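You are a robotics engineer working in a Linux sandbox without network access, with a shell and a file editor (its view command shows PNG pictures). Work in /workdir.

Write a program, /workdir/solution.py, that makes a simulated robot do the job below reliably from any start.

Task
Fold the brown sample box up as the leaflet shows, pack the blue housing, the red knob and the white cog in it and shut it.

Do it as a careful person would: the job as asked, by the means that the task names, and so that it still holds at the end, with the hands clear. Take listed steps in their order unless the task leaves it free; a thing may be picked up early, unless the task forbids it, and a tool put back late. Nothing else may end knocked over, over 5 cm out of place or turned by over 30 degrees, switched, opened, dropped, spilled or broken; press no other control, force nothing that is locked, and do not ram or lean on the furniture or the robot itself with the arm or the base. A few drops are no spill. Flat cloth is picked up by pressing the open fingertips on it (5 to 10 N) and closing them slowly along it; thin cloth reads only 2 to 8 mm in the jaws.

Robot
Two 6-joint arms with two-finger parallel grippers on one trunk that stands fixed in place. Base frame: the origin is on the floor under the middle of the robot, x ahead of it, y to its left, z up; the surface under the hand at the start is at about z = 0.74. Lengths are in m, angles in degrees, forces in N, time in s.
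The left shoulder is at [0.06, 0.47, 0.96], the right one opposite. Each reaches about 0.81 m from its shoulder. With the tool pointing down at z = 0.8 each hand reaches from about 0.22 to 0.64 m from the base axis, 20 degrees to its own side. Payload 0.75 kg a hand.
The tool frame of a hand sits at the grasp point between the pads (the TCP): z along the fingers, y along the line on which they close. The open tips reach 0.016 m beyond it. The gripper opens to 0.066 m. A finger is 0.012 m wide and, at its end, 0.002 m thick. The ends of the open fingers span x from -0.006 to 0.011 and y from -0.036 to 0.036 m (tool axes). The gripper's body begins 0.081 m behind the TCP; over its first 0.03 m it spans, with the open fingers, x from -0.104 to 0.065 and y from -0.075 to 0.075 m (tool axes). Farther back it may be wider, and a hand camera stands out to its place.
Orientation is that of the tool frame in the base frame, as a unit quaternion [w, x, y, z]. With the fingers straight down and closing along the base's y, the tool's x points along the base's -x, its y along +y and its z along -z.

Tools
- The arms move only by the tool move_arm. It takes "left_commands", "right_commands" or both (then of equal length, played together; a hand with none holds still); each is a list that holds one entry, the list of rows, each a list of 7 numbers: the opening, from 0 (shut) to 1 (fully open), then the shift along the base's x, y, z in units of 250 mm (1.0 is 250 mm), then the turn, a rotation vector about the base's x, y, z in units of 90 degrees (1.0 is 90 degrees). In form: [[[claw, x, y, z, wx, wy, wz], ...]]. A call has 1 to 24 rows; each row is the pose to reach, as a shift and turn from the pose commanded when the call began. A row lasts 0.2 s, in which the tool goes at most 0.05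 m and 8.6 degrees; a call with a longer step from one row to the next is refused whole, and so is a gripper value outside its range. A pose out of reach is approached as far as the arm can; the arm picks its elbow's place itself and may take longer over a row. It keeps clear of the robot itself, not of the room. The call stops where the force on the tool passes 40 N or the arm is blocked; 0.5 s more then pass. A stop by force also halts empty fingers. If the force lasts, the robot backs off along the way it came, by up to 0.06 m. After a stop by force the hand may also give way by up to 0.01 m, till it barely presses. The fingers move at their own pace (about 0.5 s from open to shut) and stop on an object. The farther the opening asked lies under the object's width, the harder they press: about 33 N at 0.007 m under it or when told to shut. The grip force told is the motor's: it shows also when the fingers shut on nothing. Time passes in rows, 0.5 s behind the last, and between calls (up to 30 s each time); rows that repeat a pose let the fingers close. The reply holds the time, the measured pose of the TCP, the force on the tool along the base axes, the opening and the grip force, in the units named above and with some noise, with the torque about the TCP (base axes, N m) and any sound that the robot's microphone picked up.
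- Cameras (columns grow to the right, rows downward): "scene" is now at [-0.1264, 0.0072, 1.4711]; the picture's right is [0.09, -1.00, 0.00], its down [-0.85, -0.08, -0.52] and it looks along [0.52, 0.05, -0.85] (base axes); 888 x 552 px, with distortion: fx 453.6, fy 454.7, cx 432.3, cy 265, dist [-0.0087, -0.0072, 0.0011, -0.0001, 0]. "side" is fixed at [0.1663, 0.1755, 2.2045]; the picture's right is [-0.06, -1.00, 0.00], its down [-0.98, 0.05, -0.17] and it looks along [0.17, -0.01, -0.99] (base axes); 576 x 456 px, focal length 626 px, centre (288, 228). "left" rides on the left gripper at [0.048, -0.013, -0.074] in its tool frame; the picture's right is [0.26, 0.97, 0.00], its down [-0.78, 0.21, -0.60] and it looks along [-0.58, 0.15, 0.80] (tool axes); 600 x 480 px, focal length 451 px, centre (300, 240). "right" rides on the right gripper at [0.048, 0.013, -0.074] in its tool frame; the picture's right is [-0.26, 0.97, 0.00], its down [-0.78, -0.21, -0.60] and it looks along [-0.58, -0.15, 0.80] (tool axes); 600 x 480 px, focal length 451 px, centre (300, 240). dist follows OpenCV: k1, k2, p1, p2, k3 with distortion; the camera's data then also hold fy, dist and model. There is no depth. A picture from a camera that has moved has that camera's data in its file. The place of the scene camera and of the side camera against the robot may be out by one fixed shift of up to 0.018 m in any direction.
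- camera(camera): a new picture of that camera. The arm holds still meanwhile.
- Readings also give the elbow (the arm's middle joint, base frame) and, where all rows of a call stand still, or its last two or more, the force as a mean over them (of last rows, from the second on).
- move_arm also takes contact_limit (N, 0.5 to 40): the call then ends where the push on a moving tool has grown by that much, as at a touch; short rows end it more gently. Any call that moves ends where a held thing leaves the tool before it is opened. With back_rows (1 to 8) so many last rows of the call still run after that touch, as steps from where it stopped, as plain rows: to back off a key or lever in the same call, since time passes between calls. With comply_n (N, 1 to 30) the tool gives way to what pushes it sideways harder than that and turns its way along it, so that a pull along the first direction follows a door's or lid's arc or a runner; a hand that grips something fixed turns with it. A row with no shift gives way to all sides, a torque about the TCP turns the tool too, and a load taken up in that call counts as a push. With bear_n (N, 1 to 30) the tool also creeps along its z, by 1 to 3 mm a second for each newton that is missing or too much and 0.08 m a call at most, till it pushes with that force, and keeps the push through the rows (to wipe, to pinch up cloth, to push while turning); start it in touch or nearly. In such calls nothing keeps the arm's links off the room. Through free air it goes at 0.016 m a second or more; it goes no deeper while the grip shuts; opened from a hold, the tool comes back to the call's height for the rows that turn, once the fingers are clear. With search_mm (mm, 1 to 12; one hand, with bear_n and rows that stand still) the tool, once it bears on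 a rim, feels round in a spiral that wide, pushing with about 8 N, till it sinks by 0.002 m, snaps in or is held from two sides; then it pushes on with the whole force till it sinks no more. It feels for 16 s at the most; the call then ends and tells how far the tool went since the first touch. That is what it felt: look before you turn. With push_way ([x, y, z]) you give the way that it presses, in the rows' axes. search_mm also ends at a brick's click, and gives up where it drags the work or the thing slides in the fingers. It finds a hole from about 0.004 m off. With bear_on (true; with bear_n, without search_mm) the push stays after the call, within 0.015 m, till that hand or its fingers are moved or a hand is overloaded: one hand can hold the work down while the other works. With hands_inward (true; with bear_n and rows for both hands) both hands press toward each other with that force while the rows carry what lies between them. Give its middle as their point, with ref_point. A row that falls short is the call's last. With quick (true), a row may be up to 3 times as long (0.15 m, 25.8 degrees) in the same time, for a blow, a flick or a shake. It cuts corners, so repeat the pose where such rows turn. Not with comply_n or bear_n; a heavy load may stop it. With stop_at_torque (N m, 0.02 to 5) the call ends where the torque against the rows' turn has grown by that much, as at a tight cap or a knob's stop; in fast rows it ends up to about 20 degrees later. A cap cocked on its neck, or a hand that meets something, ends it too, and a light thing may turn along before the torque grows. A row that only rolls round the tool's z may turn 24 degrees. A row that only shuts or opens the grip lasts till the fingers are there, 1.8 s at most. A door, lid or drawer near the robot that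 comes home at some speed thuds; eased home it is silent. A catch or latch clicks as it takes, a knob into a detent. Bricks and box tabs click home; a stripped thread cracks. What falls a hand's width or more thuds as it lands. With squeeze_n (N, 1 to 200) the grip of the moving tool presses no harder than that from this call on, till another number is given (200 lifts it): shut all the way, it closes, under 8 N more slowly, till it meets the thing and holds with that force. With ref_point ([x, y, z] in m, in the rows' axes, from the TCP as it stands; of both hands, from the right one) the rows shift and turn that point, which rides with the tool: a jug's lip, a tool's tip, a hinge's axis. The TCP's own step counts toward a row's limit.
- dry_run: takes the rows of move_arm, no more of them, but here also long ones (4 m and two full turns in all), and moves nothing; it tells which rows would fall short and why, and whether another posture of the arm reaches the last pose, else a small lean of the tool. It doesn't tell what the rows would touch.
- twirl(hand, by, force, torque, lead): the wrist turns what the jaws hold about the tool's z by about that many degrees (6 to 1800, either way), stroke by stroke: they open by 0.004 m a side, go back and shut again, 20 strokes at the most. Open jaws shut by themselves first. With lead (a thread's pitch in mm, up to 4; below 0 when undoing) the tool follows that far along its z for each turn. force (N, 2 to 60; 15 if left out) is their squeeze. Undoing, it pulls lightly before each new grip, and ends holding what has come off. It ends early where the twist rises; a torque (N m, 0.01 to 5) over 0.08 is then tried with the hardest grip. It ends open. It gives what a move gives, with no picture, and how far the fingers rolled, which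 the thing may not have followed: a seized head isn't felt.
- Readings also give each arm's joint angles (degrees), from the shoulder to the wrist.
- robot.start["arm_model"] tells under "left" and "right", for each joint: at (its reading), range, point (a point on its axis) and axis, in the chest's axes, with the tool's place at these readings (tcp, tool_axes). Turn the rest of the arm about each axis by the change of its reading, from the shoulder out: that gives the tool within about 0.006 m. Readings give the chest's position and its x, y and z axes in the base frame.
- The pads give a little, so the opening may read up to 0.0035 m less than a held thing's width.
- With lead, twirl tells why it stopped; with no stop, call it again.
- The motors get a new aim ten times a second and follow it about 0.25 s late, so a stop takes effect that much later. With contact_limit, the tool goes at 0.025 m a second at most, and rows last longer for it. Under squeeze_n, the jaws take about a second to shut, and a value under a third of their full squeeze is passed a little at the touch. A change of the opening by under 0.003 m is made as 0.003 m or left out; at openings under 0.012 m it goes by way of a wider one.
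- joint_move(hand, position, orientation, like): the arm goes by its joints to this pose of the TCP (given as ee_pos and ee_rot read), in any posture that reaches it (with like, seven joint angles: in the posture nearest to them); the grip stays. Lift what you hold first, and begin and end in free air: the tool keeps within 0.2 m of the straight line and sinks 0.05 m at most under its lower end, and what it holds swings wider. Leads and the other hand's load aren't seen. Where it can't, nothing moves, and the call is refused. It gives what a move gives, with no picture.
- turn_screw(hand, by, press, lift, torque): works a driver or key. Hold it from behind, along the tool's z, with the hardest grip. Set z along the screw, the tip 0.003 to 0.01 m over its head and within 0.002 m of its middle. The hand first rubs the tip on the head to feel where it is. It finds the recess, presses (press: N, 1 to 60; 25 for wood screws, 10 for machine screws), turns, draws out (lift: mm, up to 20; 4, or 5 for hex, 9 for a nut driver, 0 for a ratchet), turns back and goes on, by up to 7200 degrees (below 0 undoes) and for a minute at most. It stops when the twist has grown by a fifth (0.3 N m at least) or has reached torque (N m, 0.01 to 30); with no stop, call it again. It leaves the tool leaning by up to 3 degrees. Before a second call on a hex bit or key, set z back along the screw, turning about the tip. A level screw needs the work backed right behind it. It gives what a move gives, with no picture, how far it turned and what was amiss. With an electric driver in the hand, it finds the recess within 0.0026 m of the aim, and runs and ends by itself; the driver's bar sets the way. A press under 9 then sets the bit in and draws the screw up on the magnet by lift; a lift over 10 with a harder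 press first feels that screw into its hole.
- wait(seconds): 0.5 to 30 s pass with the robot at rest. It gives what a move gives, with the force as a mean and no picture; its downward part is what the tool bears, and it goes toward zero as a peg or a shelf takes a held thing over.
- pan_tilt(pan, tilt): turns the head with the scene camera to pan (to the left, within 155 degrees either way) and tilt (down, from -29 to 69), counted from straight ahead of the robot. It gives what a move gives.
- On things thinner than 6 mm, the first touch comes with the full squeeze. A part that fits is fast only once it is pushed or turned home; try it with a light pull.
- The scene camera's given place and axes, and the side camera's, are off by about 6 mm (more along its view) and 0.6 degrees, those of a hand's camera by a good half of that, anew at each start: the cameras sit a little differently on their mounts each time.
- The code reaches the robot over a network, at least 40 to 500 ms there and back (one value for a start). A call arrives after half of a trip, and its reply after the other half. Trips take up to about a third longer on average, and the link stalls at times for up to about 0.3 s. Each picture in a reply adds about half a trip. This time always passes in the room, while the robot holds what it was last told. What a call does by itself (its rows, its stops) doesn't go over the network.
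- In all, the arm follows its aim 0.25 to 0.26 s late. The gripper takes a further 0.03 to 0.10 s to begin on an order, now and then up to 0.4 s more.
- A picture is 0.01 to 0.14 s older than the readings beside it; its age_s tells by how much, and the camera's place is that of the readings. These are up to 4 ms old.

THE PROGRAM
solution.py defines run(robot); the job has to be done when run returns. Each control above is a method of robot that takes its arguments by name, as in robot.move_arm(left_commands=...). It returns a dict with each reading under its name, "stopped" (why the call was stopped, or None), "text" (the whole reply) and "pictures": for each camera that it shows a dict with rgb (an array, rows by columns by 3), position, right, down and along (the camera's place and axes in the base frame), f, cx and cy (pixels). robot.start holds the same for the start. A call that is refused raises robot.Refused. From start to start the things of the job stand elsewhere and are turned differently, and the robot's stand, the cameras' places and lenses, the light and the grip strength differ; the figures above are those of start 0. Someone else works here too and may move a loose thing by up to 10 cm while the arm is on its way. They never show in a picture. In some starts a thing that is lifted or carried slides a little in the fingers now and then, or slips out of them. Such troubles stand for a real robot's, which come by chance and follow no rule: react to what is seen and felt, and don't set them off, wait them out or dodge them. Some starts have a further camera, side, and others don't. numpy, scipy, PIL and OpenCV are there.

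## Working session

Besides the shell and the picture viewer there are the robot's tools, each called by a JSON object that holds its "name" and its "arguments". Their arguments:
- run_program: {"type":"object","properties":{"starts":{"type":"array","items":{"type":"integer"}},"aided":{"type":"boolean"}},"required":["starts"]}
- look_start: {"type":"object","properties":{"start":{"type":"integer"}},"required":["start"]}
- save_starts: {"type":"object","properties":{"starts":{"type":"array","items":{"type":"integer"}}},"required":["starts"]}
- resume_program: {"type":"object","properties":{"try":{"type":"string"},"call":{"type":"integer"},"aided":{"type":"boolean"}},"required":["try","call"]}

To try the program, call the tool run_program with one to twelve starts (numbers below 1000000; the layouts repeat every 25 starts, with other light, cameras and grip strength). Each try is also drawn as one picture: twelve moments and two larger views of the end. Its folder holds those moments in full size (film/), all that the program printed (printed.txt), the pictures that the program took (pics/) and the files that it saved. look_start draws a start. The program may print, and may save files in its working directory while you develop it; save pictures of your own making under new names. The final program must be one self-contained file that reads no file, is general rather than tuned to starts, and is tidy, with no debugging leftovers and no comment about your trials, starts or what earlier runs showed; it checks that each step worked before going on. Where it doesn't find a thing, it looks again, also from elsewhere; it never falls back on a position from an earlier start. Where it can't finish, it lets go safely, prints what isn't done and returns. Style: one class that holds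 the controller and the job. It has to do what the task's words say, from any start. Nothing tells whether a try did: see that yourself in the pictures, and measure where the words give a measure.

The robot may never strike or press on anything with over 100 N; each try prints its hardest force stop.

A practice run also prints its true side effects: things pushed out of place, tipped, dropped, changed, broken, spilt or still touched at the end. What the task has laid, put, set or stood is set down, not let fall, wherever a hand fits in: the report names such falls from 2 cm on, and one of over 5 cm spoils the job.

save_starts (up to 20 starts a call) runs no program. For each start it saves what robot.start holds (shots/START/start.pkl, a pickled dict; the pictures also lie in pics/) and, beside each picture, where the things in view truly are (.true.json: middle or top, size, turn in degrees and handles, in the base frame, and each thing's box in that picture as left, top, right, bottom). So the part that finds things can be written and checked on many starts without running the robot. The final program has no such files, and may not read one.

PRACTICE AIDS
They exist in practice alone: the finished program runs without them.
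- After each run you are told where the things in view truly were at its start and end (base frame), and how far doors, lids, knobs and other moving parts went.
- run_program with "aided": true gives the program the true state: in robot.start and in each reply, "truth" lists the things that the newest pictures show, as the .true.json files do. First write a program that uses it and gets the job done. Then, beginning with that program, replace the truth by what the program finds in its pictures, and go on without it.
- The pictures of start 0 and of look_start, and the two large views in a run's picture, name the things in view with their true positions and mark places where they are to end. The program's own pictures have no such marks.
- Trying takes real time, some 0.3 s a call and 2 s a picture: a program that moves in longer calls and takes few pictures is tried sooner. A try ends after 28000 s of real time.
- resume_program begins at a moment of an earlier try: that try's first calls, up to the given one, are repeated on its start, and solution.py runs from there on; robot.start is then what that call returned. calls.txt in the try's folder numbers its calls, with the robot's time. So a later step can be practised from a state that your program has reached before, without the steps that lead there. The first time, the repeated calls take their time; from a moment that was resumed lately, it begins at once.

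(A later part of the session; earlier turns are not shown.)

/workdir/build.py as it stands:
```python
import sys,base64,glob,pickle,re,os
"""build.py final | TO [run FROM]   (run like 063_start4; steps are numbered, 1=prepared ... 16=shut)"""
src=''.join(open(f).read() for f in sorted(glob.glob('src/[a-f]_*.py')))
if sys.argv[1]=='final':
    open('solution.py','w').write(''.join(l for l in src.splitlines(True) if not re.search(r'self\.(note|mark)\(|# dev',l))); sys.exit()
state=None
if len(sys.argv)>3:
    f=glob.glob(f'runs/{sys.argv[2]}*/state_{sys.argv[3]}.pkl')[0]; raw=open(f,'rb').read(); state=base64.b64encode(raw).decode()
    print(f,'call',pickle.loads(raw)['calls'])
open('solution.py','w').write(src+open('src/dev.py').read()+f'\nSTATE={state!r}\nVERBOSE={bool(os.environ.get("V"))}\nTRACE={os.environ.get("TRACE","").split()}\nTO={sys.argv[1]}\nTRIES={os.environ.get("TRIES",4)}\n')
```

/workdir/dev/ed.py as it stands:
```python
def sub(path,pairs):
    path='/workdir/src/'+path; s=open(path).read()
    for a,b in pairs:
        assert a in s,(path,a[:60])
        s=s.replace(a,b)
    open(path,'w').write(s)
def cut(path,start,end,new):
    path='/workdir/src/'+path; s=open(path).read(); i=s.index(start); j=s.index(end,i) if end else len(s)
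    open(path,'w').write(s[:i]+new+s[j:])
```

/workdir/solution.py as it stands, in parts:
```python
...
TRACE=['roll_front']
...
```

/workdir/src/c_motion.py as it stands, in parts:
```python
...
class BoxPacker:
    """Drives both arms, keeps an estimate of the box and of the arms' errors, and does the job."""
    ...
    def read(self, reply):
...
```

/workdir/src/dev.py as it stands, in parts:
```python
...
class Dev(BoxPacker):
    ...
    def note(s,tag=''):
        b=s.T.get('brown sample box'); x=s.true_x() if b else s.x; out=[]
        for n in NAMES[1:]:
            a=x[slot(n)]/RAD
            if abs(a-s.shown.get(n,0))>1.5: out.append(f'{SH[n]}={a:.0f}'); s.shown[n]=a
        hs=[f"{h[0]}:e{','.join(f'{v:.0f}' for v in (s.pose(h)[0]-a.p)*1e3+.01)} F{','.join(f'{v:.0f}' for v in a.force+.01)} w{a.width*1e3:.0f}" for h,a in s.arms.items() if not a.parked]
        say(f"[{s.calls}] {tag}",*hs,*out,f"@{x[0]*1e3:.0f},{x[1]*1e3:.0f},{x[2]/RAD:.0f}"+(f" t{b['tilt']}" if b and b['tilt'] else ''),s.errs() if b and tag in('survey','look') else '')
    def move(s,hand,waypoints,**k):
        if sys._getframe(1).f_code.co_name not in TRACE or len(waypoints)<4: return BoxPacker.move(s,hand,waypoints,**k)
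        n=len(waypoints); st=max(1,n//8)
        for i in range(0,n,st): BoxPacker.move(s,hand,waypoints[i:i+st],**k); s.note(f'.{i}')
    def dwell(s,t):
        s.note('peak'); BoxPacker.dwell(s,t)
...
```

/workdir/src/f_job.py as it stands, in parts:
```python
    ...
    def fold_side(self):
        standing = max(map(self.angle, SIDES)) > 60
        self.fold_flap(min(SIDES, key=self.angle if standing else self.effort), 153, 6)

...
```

{"name": "resume_program", "arguments": {"try": "063_start2", "call": 378, "aided": true}}

```text
start 2: the program ran to its end; ended at 931 s after 147 calls; force stops 1, the hardest at 40 N; side effects: none; picture: runs/064_start2/film.png
truly, at the start (base frame, m): brown sample box middle [0.385, 0.042, 0.741], turned 155.0 degrees; blue housing middle [0.336, 0.352, 0.75], turned -116.0 degrees; brown sample box inside top [0.385, 0.041, 0.743], turned 155.0 degrees; red knob middle [0.58, -0.291, 0.75], turned 176.0 degrees; white cog middle [0.477, -0.19, 0.75], turned 164.0 degrees; brown sample box left lid wing middle [0.393, -0.198, 0.741], turned to 0.0 degrees (shut 90.0, open 0.0); brown sample box left back ear middle [0.448, -0.105, 0.741], turned to 0.0 degrees (shut 90.0, open 0.0); brown sample box lid middle [0.297, -0.15, 0.741], turned to -0.0 degrees (shut 90.0, open 0.0); brown sample box right front ear middle [0.323, 0.189, 0.741], turned to -0.0 degrees (shut 90.0, open 0.0); brown sample box front wall middle [0.431, 0.141, 0.741], turned to -0.0 degrees (shut 90.0, open 0.0); brown sample box wall top middle [0.443, 0.168, 0.741], turned to -0.0 degrees (shut 90.0, open 0.0); brown sample box back wall middle [0.34, -0.056, 0.741], turned to -0.0 degrees (shut 90.0, open 0.0);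 brown sample box inner wall middle [0.455, 0.194, 0.741], turned to -0.0 degrees (shut 90.0, open 0.0); brown sample box lid flap middle [0.256, -0.239, 0.741], turned to 0.0 degrees (shut 90.0, open 0.0); brown sample box right side middle [0.278, 0.092, 0.741], turned to -0.0 degrees (shut 90.0, open 0.0); brown sample box left side middle [0.493, -0.007, 0.741], turned to -0.0 degrees (shut 90.0, open 0.0)
truly, at the end (base frame, m): brown sample box middle [0.353, 0.002, 0.742], turned -180.0 degrees; blue housing middle [0.336, 0.352, 0.75], turned -116.0 degrees; brown sample box inside top [0.353, 0.001, 0.743], turned -180.0 degrees; red knob middle [0.505, -0.387, 0.75], turned 167.0 degrees; white cog middle [0.394, -0.417, 0.75], turned 141.0 degrees; brown sample box lid flap middle [0.354, -0.307, 0.742], turned to 0.0 degrees (shut 90.0, open 0.0); brown sample box right lid wing middle [0.246, -0.212, 0.742], turned to 0.0 degrees (shut 90.0, open 0.0); brown sample box lid middle [0.354, -0.209, 0.742], turned to -0.0 degrees (shut 90.0, open 0.0); spacer tube middle [0.325, -0.757, 0.828], turned -90.0 degrees; brown sample box left lid wing middle [0.461, -0.212, 0.742], turned to 0.4 degrees (shut 90.0, open 0.0); trimmed frame middle [0.517, -0.726, 0.815], turned 179.0 degrees; brown sample box wall top middle [0.353, 0.116, 0.787], turned to 33.3 degrees (shut 90.0, open 0.0); spacer tube middle [0.325, -0.817, 0.828], turned -90.0 degrees; brown sample box inner wall middle [0.353, 0.092, 0.801], turned to 71.0 degrees (shut 90.0, open 0.0); peg board middle [0.325, -0.787, 0.76], turned -90.0 degrees; brown sample box front wall middle [0.353, 0.1, 0.763], turned to 52.8 degrees (shut 90.0, open 0.0)
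truly, parts that move: brown sample box left lid wing turns from 90 (shut) to 0 (open) degrees: 0 at the start, 0 to 0.5 on the way, 0.4 at the end; brown sample box left back ear turns from 90 (shut) to 0 (open) degrees: 0 at the start, -27.8 to 144.5 on the way, 85 at the end; brown sample box lid turns from 90 (shut) to 0 (open) degrees: -0 at the start, -0.1 to 0.4 on the way, -0 at the end; brown sample box right front ear turns from 90 (shut) to 0 (open) degrees: -0 at the start, -27.9 to 143.5 on the way, 85 at the end; brown sample box front wall turns from 90 (shut) to 0 (open) degrees: -0 at the start, -0 to 92.7 on the way, 52.8 at the end; brown sample box wall top turns from 90 (shut) to 0 (open) degrees: -0 at the start, -0.1 to 60.2 on the way, 33.3 at the end; brown sample box back wall turns from 90 (shut) to 0 (open) degrees: -0 at the start, -0.1 to 1.3 on the way, 0 at the end; brown sample box inner wall turns from 90 (shut) to 0 (open) degrees: -0 at the start, -0.7 to 122.5 on the way, 71 at the end
stop tries step 7
```

```bash
cd /workdir; cut -c1-190 runs/064_start2/notes.txt
```

```text
[391] survey rs=84 @353,3,-180 err 8,-0,0.0 lbe+12 w0.01
[412] prised l:e-2,-9,9 F1,7,-4 w66 r:e-2,1,-2 F1,-1,18 w0 fw=6 wt=30 iw=15 @353,3,-180 
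[418] survey fw=-0 wt=8 iw=-1 @353,3,-180 err 7,0,0.1 wt-8 iw+7 lbe+12 w0.01
[438] peak l:e-1,1,-4 F-9,8,3 w66 r:e-0,-1,-2 F5,4,13 w0 fw=88 wt=19 iw=7 ls=80 lfe=89 rfe=89 @353,3,-180 
[445] survey fw=48 wt=11 iw=2 lfe=78 rfe=85 @353,3,-180 err 9,1,-0.3 wt-6 iw+9 ls+4 lbe+12 w0.02
[461] .0 l:e-1,1,-0 F-7,3,5 w13 r:e-2,-0,-0 F4,3,12 w0 @353,3,-180 
[462] .1 l:e1,-1,2 F-1,3,-6 w32 r:e-2,-0,-0 F3,4,11 w0 fw=60 lfe=81 @353,3,-180 
[463] .2 l:e-0,0,0 F-7,6,5 w46 r:e-2,-0,-0 F4,2,12 w0 fw=75 lfe=86 rfe=87 @353,3,-180 
[464] .3 l:e1,-0,-0 F-7,5,4 w48 r:e-2,-0,-0 F4,3,11 w0 fw=84 wt=14 lfe=88 rfe=89 @353,3,-180 
[465] .4 l:e1,0,-0 F-7,7,5 w52 r:e-2,-0,-0 F4,3,11 w0 fw=91 wt=19 iw=6 lfe=93 rfe=92 @353,3,-180 
[466] .5 l:e1,1,2 F-2,4,-6 w52 r:e-2,-0,-0 F3,2,11 w0 wt=25 iw=10 lfe=97 rfe=102 @353,3,-180 
[467] .6 l:e1,-0,5 F-6,8,3 w52 r:e-2,-0,-0 F5,4,12 w0 fw=92 wt=35 iw=13 lfe=101 rfe=108 @353,3,-180 
[468] .7 l:e1,-0,1 F-8,9,6 w52 r:e-2,-0,-0 F5,3,12 w0 wt=51 lfe=104 rfe=112 @353,3,-180 
[469] .8 l:e3,1,3 F-9,12,8 w52 r:e-2,-0,-0 F3,3,12 w0 iw=22 rs=83 rfe=113 @353,3,-180 
[470] .9 l:e4,1,5 F-9,12,9 w49 r:e-1,-0,-0 F3,3,11 w0 wt=44 iw=42 rfe=111 @353,3,-180 
[471] .10 l:e5,1,9 F-8,12,11 w49 r:e-1,-0,-0 F4,2,11 w0 wt=41 iw=50 rfe=109 @353,3,-180 
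[472] .11 l:e5,0,13 F-9,15,18 w46 r:e-1,-0,-0 F4,3,10 w0 wt=29 iw=71 ls=82 lfe=102 rfe=106 @353,3,-180 
[473] .12 l:e4,-2,17 F-8,12,21 w44 r:e-1,-0,-0 F3,3,11 w0 wt=22 iw=84 lfe=99 rfe=103 @353,3,-180 
[474] .13 l:e4,-4,18 F-10,14,23 w42 r:e-1,-0,-0 F4,3,11 w0 wt=16 iw=95 lfe=96 rs=85 rfe=100 @353,3,-180 
[475] .14 l:e4,0,5 F-5,9,9 w33 r:e-1,-0,-0 F2,2,12 w0 fw=90 wt=41 iw=101 ls=85 lfe=92 rs=87 rfe=91 @353,3,-180 
[475] roll l:e4,0,5 F-5,9,9 w33 r:e-1,-0,-0 F2,2,12 w0 @353,3,-180 
[476] pinch l:e4,6,8 F5,-2,6 w11 r:e-1,-1,-0 F2,2,13 w0 wt=53 iw=123 ls=87 lfe=90 @353,2,-180 
[477] pinch l:e4,5,9 F5,-2,7 w8 r:e-1,-1,-0 F3,0,13 w0 wt=58 iw=121 @353,2,-180 
[478] pinch l:e4,2,9 F5,-2,7 w8 r:e-1,-1,-0 F2,1,12 w0 @353,2,-180 
[479] pinch l:e4,1,10 F-10,17,17 w8 r:e-1,-1,-0 F3,2,11 w0 wt=60 @353,2,-180 
[480] pinch l:e4,0,11 F-9,16,15 w9 r:e-1,-1,-0 F2,1,11 w0 iw=119 @353,2,-180 
[486] survey fw=53 wt=33 iw=70 lfe=84 rfe=85 @353,2,-180 err 7,1,0.1 wt+10 iw-5 lfe-9 lbe+12 w0.01
[500] .0 l:e-0,0,-1 F-6,4,5 w48 r:e1,1,5 F-1,-3,15 w0 @353,2,-180 
[501] .1 l:e0,1,-0 F-7,5,4 w52 r:e1,1,5 F-2,-2,16 w0 ls=86 @353,2,-180 
[502] .2 l:e1,1,-0 F-6,7,6 w55 r:e1,1,5 F-1,-2,16 w0 fw=60 iw=74 @353,2,-180 
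[503] .3 l:e1,1,-1 F0,2,-9 w55 r:e1,1,5 F-1,-3,16 w0 wt=35 iw=75 @353,2,-180 
[504] .4 l:e1,2,-0 F0,2,-9 w55 r:e1,1,5 F-1,-3,16 w0 fw=62 @353,2,-180 
[505] .5 l:e2,1,1 F0,2,-7 w54 r:e1,1,5 F-1,-3,15 w0 @353,2,-180 
[506] .6 l:e2,2,0 F2,1,-8 w52 r:e1,1,5 F-2,-2,17 w0 fw=65 @353,2,-180 
[507] .7 l:e1,2,-0 F-1,2,-9 w52 r:e1,1,5 F-1,-3,17 w0 fw=70 iw=72 lfe=86 rfe=87 @353,2,-180 
[508] .8 l:e2,3,0 F-8,7,2 w52 r:e1,1,5 F-0,-3,16 w0 fw=74 wt=33 iw=70 @353,2,-180 
[509] .9 l:e3,1,1 F-9,10,3 w49 r:e1,1,5 F-1,-1,17 w0 fw=82 ls=84 lfe=88 rfe=88 @353,2,-180 
[510] .10 l:e4,2,1 F-7,9,2 w49 r:e1,1,5 F-1,-3,16 w0 fw=86 wt=35 iw=76 @353,2,-180 
[511] .11 l:e3,1,1 F-8,11,3 w44 r:e1,1,5 F-0,-2,17 w0 wt=38 iw=84 @353,2,-180 
[512] .12 l:e2,-1,1 F-7,9,3 w41 r:e1,1,5 F-0,-2,16 w0 fw=88 iw=93 @353,2,-180 
[513] .13 l:e1,-1,1 F-8,11,4 w38 r:e1,1,5 F-1,-3,16 w0 iw=101 @353,2,-180 
[514] .14 l:e1,-3,3 F-7,8,2 w36 r:e1,1,5 F-1,-1,16 w0 wt=40 iw=104 @353,2,-180 
[514] roll l:e1,-3,3 F-7,8,2 w36 r:e1,1,5 F-1,-1,16 w0 @353,2,-180 
[515] pinch l:e1,0,9 F3,-3,4 w16 r:e2,1,5 F-0,-3,17 w0 fw=90 wt=50 iw=115 ls=87 lfe=91 rfe=91 @353,2,-180 
[516] pinch l:e2,1,11 F4,-3,8 w8 r:e2,1,5 F-1,-3,16 w0 wt=59 iw=121 @353,2,-180 
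[517] pinch l:e2,-1,11 F6,-6,3 w8 r:e2,1,5 F-2,-1,16 w0 @353,2,-180 
[518] pinch l:e2,-2,11 F-12,15,14 w8 r:e2,1,5 F-1,-2,15 w0 @353,2,-180 
[519] pinch l:e2,-3,12 F-10,15,16 w9 r:e2,1,5 F-2,-3,17 w0 wt=60 @353,2,-180 
[525] survey fw=53 wt=33 iw=71 lfe=84 rfe=85 @353,2,-180 err 7,2,0.1 wt-11 iw+18 lfe-9 lbe+12 w0.01
```

```bash
cd /workdir; cat > /tmp/e7.py <<'E'
exec(open('/workdir/dev/ed.py').read())
sub('dev.py',[("""        n=len(waypoints); st=max(1,n//8)
        for i in range(0,n,st): BoxPacker.move(s,hand,waypoints[i:i+st],**k); s.note(f'.{i}')
""","""        n=len(waypoints); st=max(1,n//8); cuts=[*range(0,n,st),n]
        if 'tail' in TRACE:
            if not k.get('hold'): return BoxPacker.move(s,hand,waypoints,**k)
            cuts=[0,*range(max(n-4,1),n+1)]
        for i,j in zip(cuts,cuts[1:]): BoxPacker.move(s,hand,waypoints[i:j],**k); s.note(f'.{j}')
""")])
sub('f_job.py',[("self.effort), 153, 6)","self.effort), 163, 6)")])
E
python3 /tmp/e7.py; TRACE="sweep fold_ear tail" TRIES=3 python3 build.py 7
```

```text
(no output)
```

{"name": "run_program", "arguments": {"starts": [0,3,6], "aided": true}}

```text
start 0: the program ran to its end; ended at 624 s after 322 calls; force stops 2, the hardest at 51 N; side effects: none; picture: runs/065_start0/film.png
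truly, at the start (base frame, m): brown sample box middle [0.43, 0.012, 0.741], turned 21.0 degrees; blue housing middle [0.398, 0.533, 0.75], turned 168.0 degrees; brown sample box inside top [0.429, 0.014, 0.743], turned 21.0 degrees; red knob middle [0.351, -0.314, 0.75], turned -62.0 degrees; white cog middle [0.512, -0.243, 0.75], turned -19.0 degrees; brown sample box left front ear middle [0.358, -0.13, 0.741], turned to -0.0 degrees (shut 90.0, open 0.0); brown sample box lid middle [0.354, 0.21, 0.741], turned to 0.0 degrees (shut 90.0, open 0.0); brown sample box back wall middle [0.391, 0.113, 0.741], turned to -0.0 degrees (shut 90.0, open 0.0); brown sample box left lid wing middle [0.252, 0.174, 0.741], turned to 0.0 degrees (shut 90.0, open 0.0); brown sample box left back ear middle [0.281, 0.07, 0.741], turned to 0.0 degrees (shut 90.0, open 0.0); brown sample box inner wall middle [0.49, -0.144, 0.741], turned to -0.0 degrees (shut 90.0, open 0.0); brown sample box wall top middle [0.479, -0.117, 0.741], turned to -0.0 degrees (shut 90.0, open 0.0); brown sample box front wall middle [0.469, -0.089, 0.741], turned to -0.0 degrees (shut 90.0, open 0.0); brown sample box lid flap middle [0.318, 0.301, 0.741], turned to 0.0 degrees (shut 90.0, open 0.0); brown sample box right lid wing middle [0.453, 0.251, 0.741], turned to 0.0 degrees (shut 90.0, open 0.0); brown sample box left side middle [0.319, -0.03, 0.741], turned to 0.0 degrees (shut 90.0, open 0.0)
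truly, at the end (base frame, m): brown sample box middle [0.369, -0.007, 0.742], turned 2.0 degrees; blue housing middle [0.398, 0.533, 0.75], turned 168.0 degrees; brown sample box inside top [0.369, -0.005, 0.743], turned 2.0 degrees; red knob middle [0.351, -0.314, 0.75], turned -62.0 degrees; white cog middle [0.414, -0.406, 0.75], turned -34.0 degrees; brown sample box lid flap middle [0.358, 0.303, 0.742], turned to 0.0 degrees (shut 90.0, open 0.0); spacer tube middle [0.275, -0.707, 0.828], turned -90.0 degrees; trimmed frame middle [0.467, -0.676, 0.815], turned 179.0 degrees; brown sample box left lid wing middle [0.254, 0.204, 0.742], turned to 0.0 degrees (shut 90.0, open 0.0); brown sample box lid middle [0.361, 0.204, 0.742], turned to -0.0 degrees (shut 90.0, open 0.0); spacer tube middle [0.275, -0.767, 0.828], turned -90.0 degrees; trimmed frame middle [0.451, -0.744, 0.815], turned -1.0 degrees; brown sample box inner wall middle [0.375, -0.174, 0.742], turned to 0.0 degrees (shut 90.0, open 0.0); brown sample box right lid wing middle [0.468, 0.212, 0.742], turned to 0.0 degrees (shut 90.0, open 0.0); peg board middle [0.275, -0.737, 0.76], turned -90.0 degrees; brown sample box wall top middle [0.374, -0.145, 0.742], turned to 0.0 degrees (shut 90.0, open 0.0)
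truly, parts that move: brown sample box left front ear turns from 90 (shut) to 0 (open) degrees: -0 at the start, -74.2 to 148 on the way, 86.6 at the end; brown sample box lid turns from 90 (shut) to 0 (open) degrees: 0 at the start, -0.4 to 0.1 on the way, -0 at the end; brown sample box back wall turns from 90 (shut) to 0 (open) degrees: -0 at the start, -1.5 to 0.5 on the way, 0 at the end; brown sample box left lid wing turns from 90 (shut) to 0 (open) degrees: 0 at the start, 0 to 0 on the way, 0 at the end; brown sample box left back ear turns from 90 (shut) to 0 (open) degrees: 0 at the start, -74.1 to 0 on the way, -41.4 at the end; brown sample box inner wall turns from 90 (shut) to 0 (open) degrees: -0 at the start, -0 to -0 on the way, 0 at the end; brown sample box wall top turns from 90 (shut) to 0 (open) degrees: -0 at the start, -0 to -0 on the way, 0 at the end; brown sample box front wall turns from 90 (shut) to 0 (open) degrees: -0 at the start, -0.3 to 1.9 on the way, 0.6 at the end
Trying again: the left hand was stopped: stopped in row 5 (left hand): the force on the tool passed its limit at 48 N (the readings are from after the stop); the commanded pose is now the measured one.
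Trying again: the left hand was stopped: stopped in row 5 (left hand): the force on the tool passed its limit at 51 N (the readings are from after the stop); the commanded pose is now the measured one.
stop end step 7

start 3: the program ran to its end; ended at 250 s after 113 calls; force stops 6, the hardest at 58 N; side effects: none; picture: runs/065_start3/film.png
truly, at the start (base frame, m): brown sample box middle [0.305, -0.075, 0.741], turned -33.0 degrees; blue housing middle [0.459, 0.439, 0.75], turned -24.0 degrees; brown sample box inside top [0.306, -0.073, 0.743], turned -33.0 degrees; red knob middle [0.349, -0.314, 0.75], turned 30.0 degrees; white cog middle [0.429, -0.303, 0.75], turned 20.0 degrees; brown sample box back wall middle [0.364, 0.017, 0.741], turned to -0.0 degrees (shut 90.0, open 0.0); brown sample box left back ear middle [0.264, 0.08, 0.741], turned to 0.0 degrees (shut 90.0, open 0.0); brown sample box lid middle [0.419, 0.103, 0.741], turned to 0.0 degrees (shut 90.0, open 0.0); brown sample box left lid wing middle [0.33, 0.164, 0.741], turned to 0.0 degrees (shut 90.0, open 0.0); brown sample box left side middle [0.206, -0.011, 0.741], turned to 0.0 degrees (shut 90.0, open 0.0); brown sample box lid flap middle [0.472, 0.186, 0.741], turned to 0.0 degrees (shut 90.0, open 0.0); brown sample box right front ear middle [0.347, -0.229, 0.741], turned to -0.0 degrees (shut 90.0, open 0.0); brown sample box right lid wing middle [0.511, 0.048, 0.741], turned to 0.0 degrees (shut 90.0, open 0.0); brown sample box right back ear middle [0.463, -0.048, 0.741], turned to 0.0 degrees (shut 90.0, open 0.0); brown sample box right side middle [0.405, -0.138, 0.741], turned to 0.0 degrees (shut 90.0, open 0.0); brown sample box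 front wall middle [0.247, -0.166, 0.741], turned to -0.0 degrees (shut 90.0, open 0.0)
truly, at the end (base frame, m): brown sample box middle [0.305, -0.075, 0.741], turned -33.0 degrees; blue housing middle [0.459, 0.439, 0.75], turned -24.0 degrees; brown sample box inside top [0.306, -0.073, 0.743], turned -33.0 degrees; red knob middle [0.396, -0.414, 0.75], turned 11.0 degrees; white cog middle [0.429, -0.303, 0.75], turned 20.0 degrees; brown sample box right front ear middle [0.347, -0.229, 0.741], turned to -0.0 degrees (shut 90.0, open 0.0); trimmed frame middle [0.417, -0.726, 0.815], turned 179.0 degrees; brown sample box inner wall middle [0.215, -0.216, 0.741], turned to -0.0 degrees (shut 90.0, open 0.0); spacer tube middle [0.225, -0.757, 0.828], turned -90.0 degrees; brown sample box wall top middle [0.231, -0.191, 0.741], turned to -0.0 degrees (shut 90.0, open 0.0); brown sample box left lid wing middle [0.33, 0.164, 0.741], turned to 0.0 degrees (shut 90.0, open 0.0); brown sample box front wall middle [0.247, -0.166, 0.741], turned to -0.0 degrees (shut 90.0, open 0.0); trimmed frame middle [0.401, -0.794, 0.815], turned -1.0 degrees; brown sample box lid flap middle [0.472, 0.186, 0.741], turned to 0.0 degrees (shut 90.0, open 0.0); brown sample box right side middle [0.405, -0.138, 0.741], turned to 0.0 degrees (shut 90.0, open 0.0); spacer tube middle [0.225, -0.817, 0.828], turned -90.0 degrees
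truly, parts that move: brown sample box back wall turns from 90 (shut) to 0 (open) degrees: -0 at the start, -0 to -0 on the way, -0 at the end; brown sample box left back ear turns from 90 (shut) to 0 (open) degrees: 0 at the start, 0 to 0 on the way, 0 at the end; brown sample box lid turns from 90 (shut) to 0 (open) degrees: 0 at the start, 0 to 0 on the way, 0 at the end; brown sample box left lid wing turns from 90 (shut) to 0 (open) degrees: 0 at the start, 0 to 0 on the way, 0 at the end; brown sample box left side turns from 90 (shut) to 0 (open) degrees: 0 at the start, 0 to 0 on the way, 0 at the end; brown sample box lid flap turns from 90 (shut) to 0 (open) degrees: 0 at the start, 0 to 0 on the way, 0 at the end; brown sample box right front ear turns from 90 (shut) to 0 (open) degrees: -0 at the start, -0 to -0 on the way, -0 at the end; brown sample box right lid wing turns from 90 (shut) to 0 (open) degrees: 0 at the start, 0 to 0 on the way, 0 at the end
Trying again: the right hand was stopped: stopped in row 6 (right hand): the force on the tool passed its limit at 48 N (the readings are from after the stop); the commanded pose is now the measured one.
Trying again: the right hand was stopped: stopped in row 6 (right hand): the force on the tool passed its limit at 58 N (the readings are from after the stop); the commanded pose is now the measured one.
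Trying again: the right hand was stopped: stopped in row 5 (right hand): the force on the tool passed its limit at 48 N (the readings are from after the stop); the commanded pose is now the measured one.
Trying again: the right hand was stopped: stopped in row 5 (right hand): the force on the tool passed its limit at 56 N (the readings are from after the stop); the commanded pose is now the measured one.
Trying again: the right hand was stopped: stopped in row 6 (right hand): the force on the tool passed its limit at 57 N (the readings are from after the stop); the commanded pose is now the measured one.
Trying again: the right hand was stopped: stopped in row 6 (right hand): the force on the tool passed its limit at 47 N (the readings are from after the stop); the commanded pose is now the measured one.
Not done: fold one side, fold the other side, fold the left front ear, fold the right front ear, fold the left back ear, fold the right back ear, lock the front wall, fold the left lid wing, fold the right lid wing, fold the lid flap, raise the back wall, pack the housing, pack the knob, pack the cog, shut the lid.

start 6: the program ran to its end; ended at 391 s after 119 calls; force stops 5, the hardest at 58 N; side effects: none; picture: runs/065_start6/film.png
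truly, at the start (base frame, m): brown sample box middle [0.424, 0.186, 0.741], turned 116.0 degrees; blue housing middle [0.354, 0.486, 0.75], turned 93.0 degrees; brown sample box inside top [0.422, 0.185, 0.743], turned 116.0 degrees; red knob middle [0.554, -0.073, 0.75], turned -71.0 degrees; white cog middle [0.277, -0.308, 0.75], turned -139.0 degrees; brown sample box left lid wing middle [0.277, -0.004, 0.741], turned to 0.0 degrees (shut 90.0, open 0.0); brown sample box left back ear middle [0.378, 0.033, 0.741], turned to 0.0 degrees (shut 90.0, open 0.0); brown sample box left side middle [0.475, 0.08, 0.741], turned to -0.0 degrees (shut 90.0, open 0.0); brown sample box lid middle [0.234, 0.094, 0.741], turned to -0.0 degrees (shut 90.0, open 0.0); brown sample box back wall middle [0.326, 0.139, 0.741], turned to -0.0 degrees (shut 90.0, open 0.0); brown sample box right side middle [0.372, 0.293, 0.741], turned to 0.0 degrees (shut 90.0, open 0.0); brown sample box lid flap middle [0.145, 0.051, 0.741], turned to -0.0 degrees (shut 90.0, open 0.0); brown sample box right back ear middle [0.276, 0.246, 0.741], turned to 0.0 degrees (shut 90.0, open 0.0); brown sample box right front ear middle [0.469, 0.339, 0.741], turned to -0.0 degrees (shut 90.0, open 0.0); brown sample box front wall middle [0.521, 0.233, 0.741], turned to -0.0 degrees (shut 90.0, open 0.0); brown sample box left front ear middle [0.572, 0.127, 0.741], turned to -0.0 degrees (shut 90.0, open 0.0)
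truly, at the end (base frame, m): brown sample box middle [0.425, 0.185, 0.742], turned 115.0 degrees; blue housing middle [0.354, 0.486, 0.75], turned 93.0 degrees; brown sample box inside top [0.423, 0.184, 0.743], turned 115.0 degrees; red knob middle [0.554, -0.073, 0.75], turned -71.0 degrees; white cog middle [0.277, -0.308, 0.75], turned -139.0 degrees; brown sample box right side middle [0.374, 0.292, 0.742], turned to 0.7 degrees (shut 90.0, open 0.0); spacer tube middle [0.275, -0.707, 0.828], turned -90.0 degrees; brown sample box right front ear middle [0.472, 0.338, 0.742], turned to 0.0 degrees (shut 90.0, open 0.0); brown sample box right back ear middle [0.277, 0.246, 0.742], turned to 0.0 degrees (shut 90.0, open 0.0); trimmed frame middle [0.467, -0.676, 0.815], turned 179.0 degrees; spacer tube middle [0.275, -0.767, 0.828], turned -90.0 degrees; trimmed frame middle [0.451, -0.744, 0.815], turned -1.0 degrees; peg board middle [0.275, -0.737, 0.76], turned -90.0 degrees; brown sample box right lid wing middle [0.185, 0.19, 0.742], turned to 0.0 degrees (shut 90.0, open 0.0); brown sample box front wall middle [0.523, 0.232, 0.742], turned to 0.0 degrees (shut 90.0, open 0.0); brown sample box wall top middle [0.55, 0.244, 0.742], turned to 0.0 degrees (shut 90.0, open 0.0)
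truly, parts that move: brown sample box left lid wing turns from 90 (shut) to 0 (open) degrees: 0 at the start, 0 to 0 on the way, 0 at the end; brown sample box left back ear turns from 90 (shut) to 0 (open) degrees: 0 at the start, 0 to 0 on the way, 0 at the end; brown sample box left side turns from 90 (shut) to 0 (open) degrees: -0 at the start, -0 to -0 on the way, 0 at the end; brown sample box lid turns from 90 (shut) to 0 (open) degrees: -0 at the start, -0 to -0 on the way, 0 at the end; brown sample box back wall turns from 90 (shut) to 0 (open) degrees: -0 at the start, -0 to -0 on the way, -0 at the end; brown sample box right side turns from 90 (shut) to 0 (open) degrees: 0 at the start, 0 to 0.8 on the way, 0.7 at the end; brown sample box lid flap turns from 90 (shut) to 0 (open) degrees: -0 at the start, -0 to -0 on the way, -0 at the end; brown sample box right back ear turns from 90 (shut) to 0 (open) degrees: 0 at the start, 0 to 0 on the way, 0 at the end
Trying again: the left hand was stopped: stopped in row 6 (left hand): the force on the tool passed its limit at 46 N (the readings are from after the stop); the commanded pose is now the measured one.
Trying again: the left hand was stopped: stopped in row 6 (left hand): the force on the tool passed its limit at 54 N (the readings are from after the stop); the commanded pose is now the measured one.
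Trying again: the left hand was stopped: stopped in row 5 (left hand): the force on the tool passed its limit at 52 N (the readings are from after the stop); the commanded pose is now the measured one.
Trying again: the left hand was stopped: stopped in row 6 (left hand): the force on the tool passed its limit at 54 N (the readings are from after the stop); the commanded pose is now the measured one.
Trying again: the left hand was stopped: stopped in row 7 (left hand): the force on the tool passed its limit at 58 N (the readings are from after the stop); the commanded pose is now the measured one.
Not done: fold one side, fold the other side, fold the left front ear, fold the right front ear, fold the left back ear, fold the right back ear, lock the front wall, fold the left lid wing, fold the right lid wing, fold the lid flap, raise the back wall, pack the housing, pack the knob, pack the cog, shut the lid.
```

```bash
cd /workdir; grep -v STOP runs/065_start0/notes.txt | cut -c1-175; grep -v -E "STOP|item" runs/065_start3/notes.txt | cut -c1-220 | head -12;  grep -v -E "STOP|item" runs/065_start6/notes.txt | cut -c1-220 | head -12
```

```text
   item knob scene [ 3. 16.] [ 0.35 -0.31  0.75]
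   item cog scene [ 4. 15.] [ 0.51 -0.24  0.75]
[6] survey @430,12,21 err 4,13,0.0  w0.04
[13] survey @430,12,21 err 1,5,-0.3  w0.04
    namespace(front=np.float64(0.20382380590213983), right=np.float64(-0.5139999999999998), left=np.float64(0.6)) (array([ 0.63, -0.02,  0.74]), array([-0.97,  0.23,  0.  ]), 
== 1 [13] prepared
[33] prised l:e1,0,-1 F12,-3,18 w0 r:e13,3,16 F-10,-3,1 w66 ls=51 @430,13,21 
[39] survey ls=22 @430,12,21 err -0,4,-0.3  w0.04
[53] .18 l:e2,0,0 F0,0,15 w0 r:e-2,0,-3 F-16,-14,5 w66 ls=135 @430,12,21 
[54] .19 l:e2,1,0 F1,-1,15 w0 r:e-4,-1,-2 F-15,-14,10 w66 ls=139 lfe=-7 lbe=-7 @430,12,21 
[55] .20 l:e2,1,0 F0,-1,16 w0 r:e-5,-1,-2 F-18,-17,14 w66 ls=144 lfe=-18 lbe=-18 @430,12,21 
[56] .21 l:e2,1,0 F1,-1,15 w0 r:e-6,-1,0 F-16,-16,19 w66 ls=148 lfe=-30 lbe=-30 @430,12,21 
[57] .22 l:e2,1,0 F1,-1,16 w0 r:e-5,-1,-0 F-15,-15,16 w66 ls=156 lfe=-59 lbe=-59 @430,13,21 
[57] peak l:e2,1,0 F1,-1,16 w0 r:e-5,-1,-0 F-15,-15,16 w66 @430,13,21 
[64] survey ls=94 lfe=-41 lbe=-41 @430,13,21 err -0,3,-0.3 lfe+24 lbe+30 w0.04
== 2 [64] fold one side
[73] floor 0 r:e1,-0,0 F1,1,13 w66 @430,13,21 
[75] gripped r:e-1,-1,-1 F13,6,-2 w39 @430,13,21 
[80] set down r:e1,-0,-1 F-3,-1,13 w39 @430,13,21 
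[84] survey @430,13,21 err -0,3,-0.3 lfe+21 lbe+30 w0.04
[95] survey @353,-40,2 err -0,4,-0.9 lfe+17 lbe+28 w0.02
[116] prised l:e-1,1,-1 F-5,-2,17 w0 r:e-2,-1,2 F25,5,-3 w66 rs=31 @353,-40,2 
[122] survey rs=10 @353,-40,2 err 1,5,-0.8 lfe+14 lbe+28 w0.02
[141] .20 l:e-0,1,0 F3,-3,14 w0 r:e1,0,2 F13,7,-2 w66 rs=135 @353,-40,2 
[142] .21 l:e-0,1,0 F3,-3,14 w0 r:e3,-0,3 F17,11,-2 w66 rs=137 rfe=-4 rbe=-4 @353,-40,2 
[143] .22 l:e-0,1,0 F3,-4,15 w0 r:e5,0,5 F10,4,3 w66 rs=140 rfe=-10 rbe=-10 @353,-40,2 
[144] .23 l:e-0,1,0 F3,-4,13 w0 r:e6,0,7 F5,-1,19 w66 rs=144 rfe=-18 rbe=-18 @353,-40,2 
[145] .24 l:e-0,1,0 F4,-3,13 w0 r:e8,1,9 F4,-0,22 w66 rs=147 rfe=-27 rbe=-27 @353,-40,2 
[145] peak l:e-0,1,0 F4,-3,13 w0 r:e8,1,9 F4,-0,22 w66 @353,-40,2 
[152] survey rs=92 rfe=-36 rbe=-36 @353,-40,2 err -1,3,-1.1 lfe+11 lbe+26 rfe+22 rbe+23 w0.04
== 3 [152] fold the other side
[165] survey @365,-5,0 err 0,2,-0.7 lbe+25 w0.02
[182] clamped l:e-1,0,-0 F1,-0,13 w0 r:e1,0,-1 F-5,-6,1 w2 lfe=15 @366,-5,0 
[183] .16 l:e-2,-0,-0 F2,-2,13 w0 r:e3,3,1 F-3,-5,-1 w2 ls=90 lfe=119 @365,-5,0 
[184] .17 l:e-2,-1,-0 F2,-1,13 w0 r:e2,3,1 F-4,-5,-0 w2 lfe=126 @365,-6,0 
[185] .18 l:e-2,-1,-1 F0,-2,11 w0 r:e2,3,0 F-4,-5,-1 w2 lfe=133 @365,-6,1 
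[186] .19 l:e-3,-1,-1 F1,-3,11 w0 r:e1,3,0 F1,2,-1 w2 lfe=141 @365,-7,1 
[187] .20 l:e-3,-1,-1 F1,-2,11 w0 r:e1,3,-0 F-3,-5,-0 w2 lfe=147 @365,-7,1 
[187] peak l:e-3,-1,-1 F1,-2,11 w0 r:e1,3,-0 F-3,-5,-0 w2 @365,-7,1 
[195] survey lfe=87 @365,-7,1 err -1,2,-1.0 lbe+24 w0.02
== 4 [195] fold the left front ear
[212] clamped l:e1,0,-0 F4,-3,13 w0 r:e-1,0,0 F15,16,-1 w2 rs=90 rfe=15 @365,-7,1 
[213] .16 l:e1,0,-0 F3,-3,11 w0 r:e-2,-0,0 F-10,-11,5 w2 rfe=122 @365,-7,1 
[214] .17 l:e1,0,-0 F2,-2,11 w0 r:e-2,-0,1 F-11,-13,6 w2 rfe=129 @365,-7,1 
[215] .18 l:e1,0,-0 F3,-2,13 w0 r:e-2,-0,1 F-8,-8,4 w2 rfe=136 @365,-7,1 
[216] .19 l:e1,0,-0 F3,-3,12 w0 r:e-2,-1,1 F-10,-11,5 w2 rfe=142 @365,-7,1 
[217] .20 l:e1,1,-0 F2,-3,12 w0 r:e-3,-2,1 F-13,-14,10 w2 rfe=145 @365,-7,1 
[217] peak l:e1,1,-0 F2,-3,12 w0 r:e-3,-2,1 F-13,-14,10 w2 @365,-7,1 
[225] survey rfe=86 @365,-6,1 err -0,1,-0.9 lbe+24 rfe+10 w0.02
== 5 [225] fold the right front ear
[238] TROUBLE the left hand was stopped: stopped in row 5 (left hand): the force on the tool p[('fold_ear', 1131), ('go', 711), ('move', 1718)] l:e0,0,0 F1,0,4 w44 r:e0,0,0 F1
[247] survey rs=89 @367,-6,1 err -1,1,-0.4 ls+12 lbe+20 rfe+10 w0.03
[259] TROUBLE the left hand was stopped: stopped in row 5 (left hand): the force on the tool p[('fold_ear', 1131), ('go', 711), ('move', 1718)] l:e0,0,0 F2,-2,-7 w44 r:e0,0,0 
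[268] survey lbe=-40 rs=88 @369,-6,2 err -1,1,-0.4 ls+11 lbe+21 rfe+10 w0.03
[281] clamped l:e-7,-6,-2 F-5,8,2 w0 r:e-0,-1,-1 F2,1,11 w0 lbe=-43 @369,-6,2 
[282] .16 l:e-8,-7,-2 F-6,11,2 w0 r:e-0,-1,-1 F2,2,11 w0 @369,-6,2 
[283] .17 l:e-9,-6,-2 F-5,9,2 w0 r:e-0,-1,-1 F2,3,11 w0 @369,-6,2 
[284] .18 l:e-8,-6,-2 F-6,11,3 w0 r:e-0,-1,-1 F2,1,10 w0 @369,-6,2 
[285] .19 l:e-8,-6,-1 F-6,12,3 w0 r:e-0,-1,-1 F2,3,11 w0 @369,-6,2 
[286] .20 l:e-4,-4,-1 F-1,4,3 w0 r:e-0,-1,-1 F2,2,11 w0 @369,-6,2 
[286] peak l:e-4,-4,-1 F-1,4,3 w0 r:e-0,-1,-1 F2,2,11 w0 @369,-6,2 
[294] survey @369,-6,2 err -1,0,-0.2 ls+11 lbe+128 rfe+10 w0.03
== 6 [294] fold the left back ear
[309] clamped l:e-2,1,-1 F6,-5,-1 w2 r:e-1,-1,-2 F3,6,13 w0 rbe=15 @369,-6,2 
[310] .16 l:e-2,-0,-0 F-9,10,5 w2 r:e-1,-1,-2 F3,6,11 w0 rs=92 rbe=122 @369,-7,2 
[311] .17 l:e-2,-0,-0 F-12,13,5 w2 r:e-1,-1,-2 F2,5,11 w0 rbe=129 @369,-7,2 
[312] .18 l:e-1,-1,-0 F-11,12,5 w2 r:e-1,-1,-2 F3,5,11 w0 rbe=136 @369,-7,2 
[313] .19 l:e-2,0,0 F-13,14,7 w2 r:e-1,-1,-2 F3,6,11 w0 rbe=141 @369,-7,2 
[314] .20 l:e-2,1,1 F-10,11,9 w2 r:e-1,-1,-2 F4,6,11 w0 rs=88 rbe=145 @369,-7,2 
[314] peak l:e-2,1,1 F-10,11,9 w2 r:e-1,-1,-2 F4,6,11 w0 @369,-7,2 
[322] survey rs=90 rbe=86 @369,-7,2 err -1,-0,-0.5 ls+11 lbe+126 rfe+10 w0.03
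== 7 [322] fold the right back ear
[6] survey @305,-75,-33 err 12,-10,0.5  w0.03
[13] survey @305,-75,-33 err 2,-5,0.3  w0.01
    namespace(front=np.float64(0.20581063311517228), right=np.float64(-0.5779999999999998), left=np.float64(0.6)) (array([0.6 , 0.1 , 0.74]), array([-1.  , -0.09,  0.  ]), np.float64(0.22486185763750016))
== 1 [13] prepared
[20] floor 0 r:e-0,-1,0 F4,2,16 w66 @305,-75,-33 
[22] gripped r:e-2,-1,0 F5,3,-1 w32 @305,-75,-33 
[26] set down r:e2,1,0 F0,0,9 w32 @305,-75,-33 
[30] survey @305,-75,-33 err 2,-5,0.4  w0.01
[39] TROUBLE the right hand was stopped: stopped in row 6 (right hand): the force on the tool[('square_up', 1547), ('nudge', 1242), ('move', 1718)] r:e0,0,0 F1,2,5 w0 @305,-75,-33 
[44] survey @305,-75,-33 err 1,-3,0.1  w0.01
[53] TROUBLE the right hand was stopped: stopped in row 6 (right hand): the force on the tool[('square_up', 1547), ('nudge', 1242), ('move', 1718)] r:e0,0,0 F3,2,7 w0 @305,-75,-33 
[58] survey @305,-75,-33 err 1,-3,0.1  w0.01
[6] survey @424,186,116 err -10,-4,0.0  w0.02
[13] survey @424,186,116 err -8,4,0.0  w0.02
    namespace(front=np.float64(0.20232557028905301), right=np.float64(-0.5219999999999998), left=np.float64(0.6)) (array([0.67, 0.09, 0.74]), array([-1.  , -0.01,  0.  ]), np.float64(0.22402153288519516))
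== 1 [13] prepared
    plan_nudge left push=167 lean=0 roll=90 leng=0.085 cost=3.73
[23] TROUBLE the left hand was stopped: stopped in row 6 (left hand): the force on the tool p[('square_up', 1547), ('nudge', 1242), ('move', 1718)] l:e0,0,0 F3,1,7 w0 @424,186,116 
[29] survey @424,186,116 err -5,2,-0.1  w0.02
    reach_edge left side=1 alon=0 lean=-8 ramp=-12 cost=0.0821 | right turn=20 lean=45 roll=0 base u=-50 v=40 cost=4.88
[48] prised l:e6,-22,11 F0,0,-10 w66 r:e-18,10,0 F2,-1,18 w0 @425,185,115 
[54] survey @425,185,115 err -5,2,0.6  w0.02
[55] survey @425,185,115 err -5,2,0.6  w0.02
    plan_nudge left push=167 lean=0 roll=90 leng=0.085 cost=3.71
```

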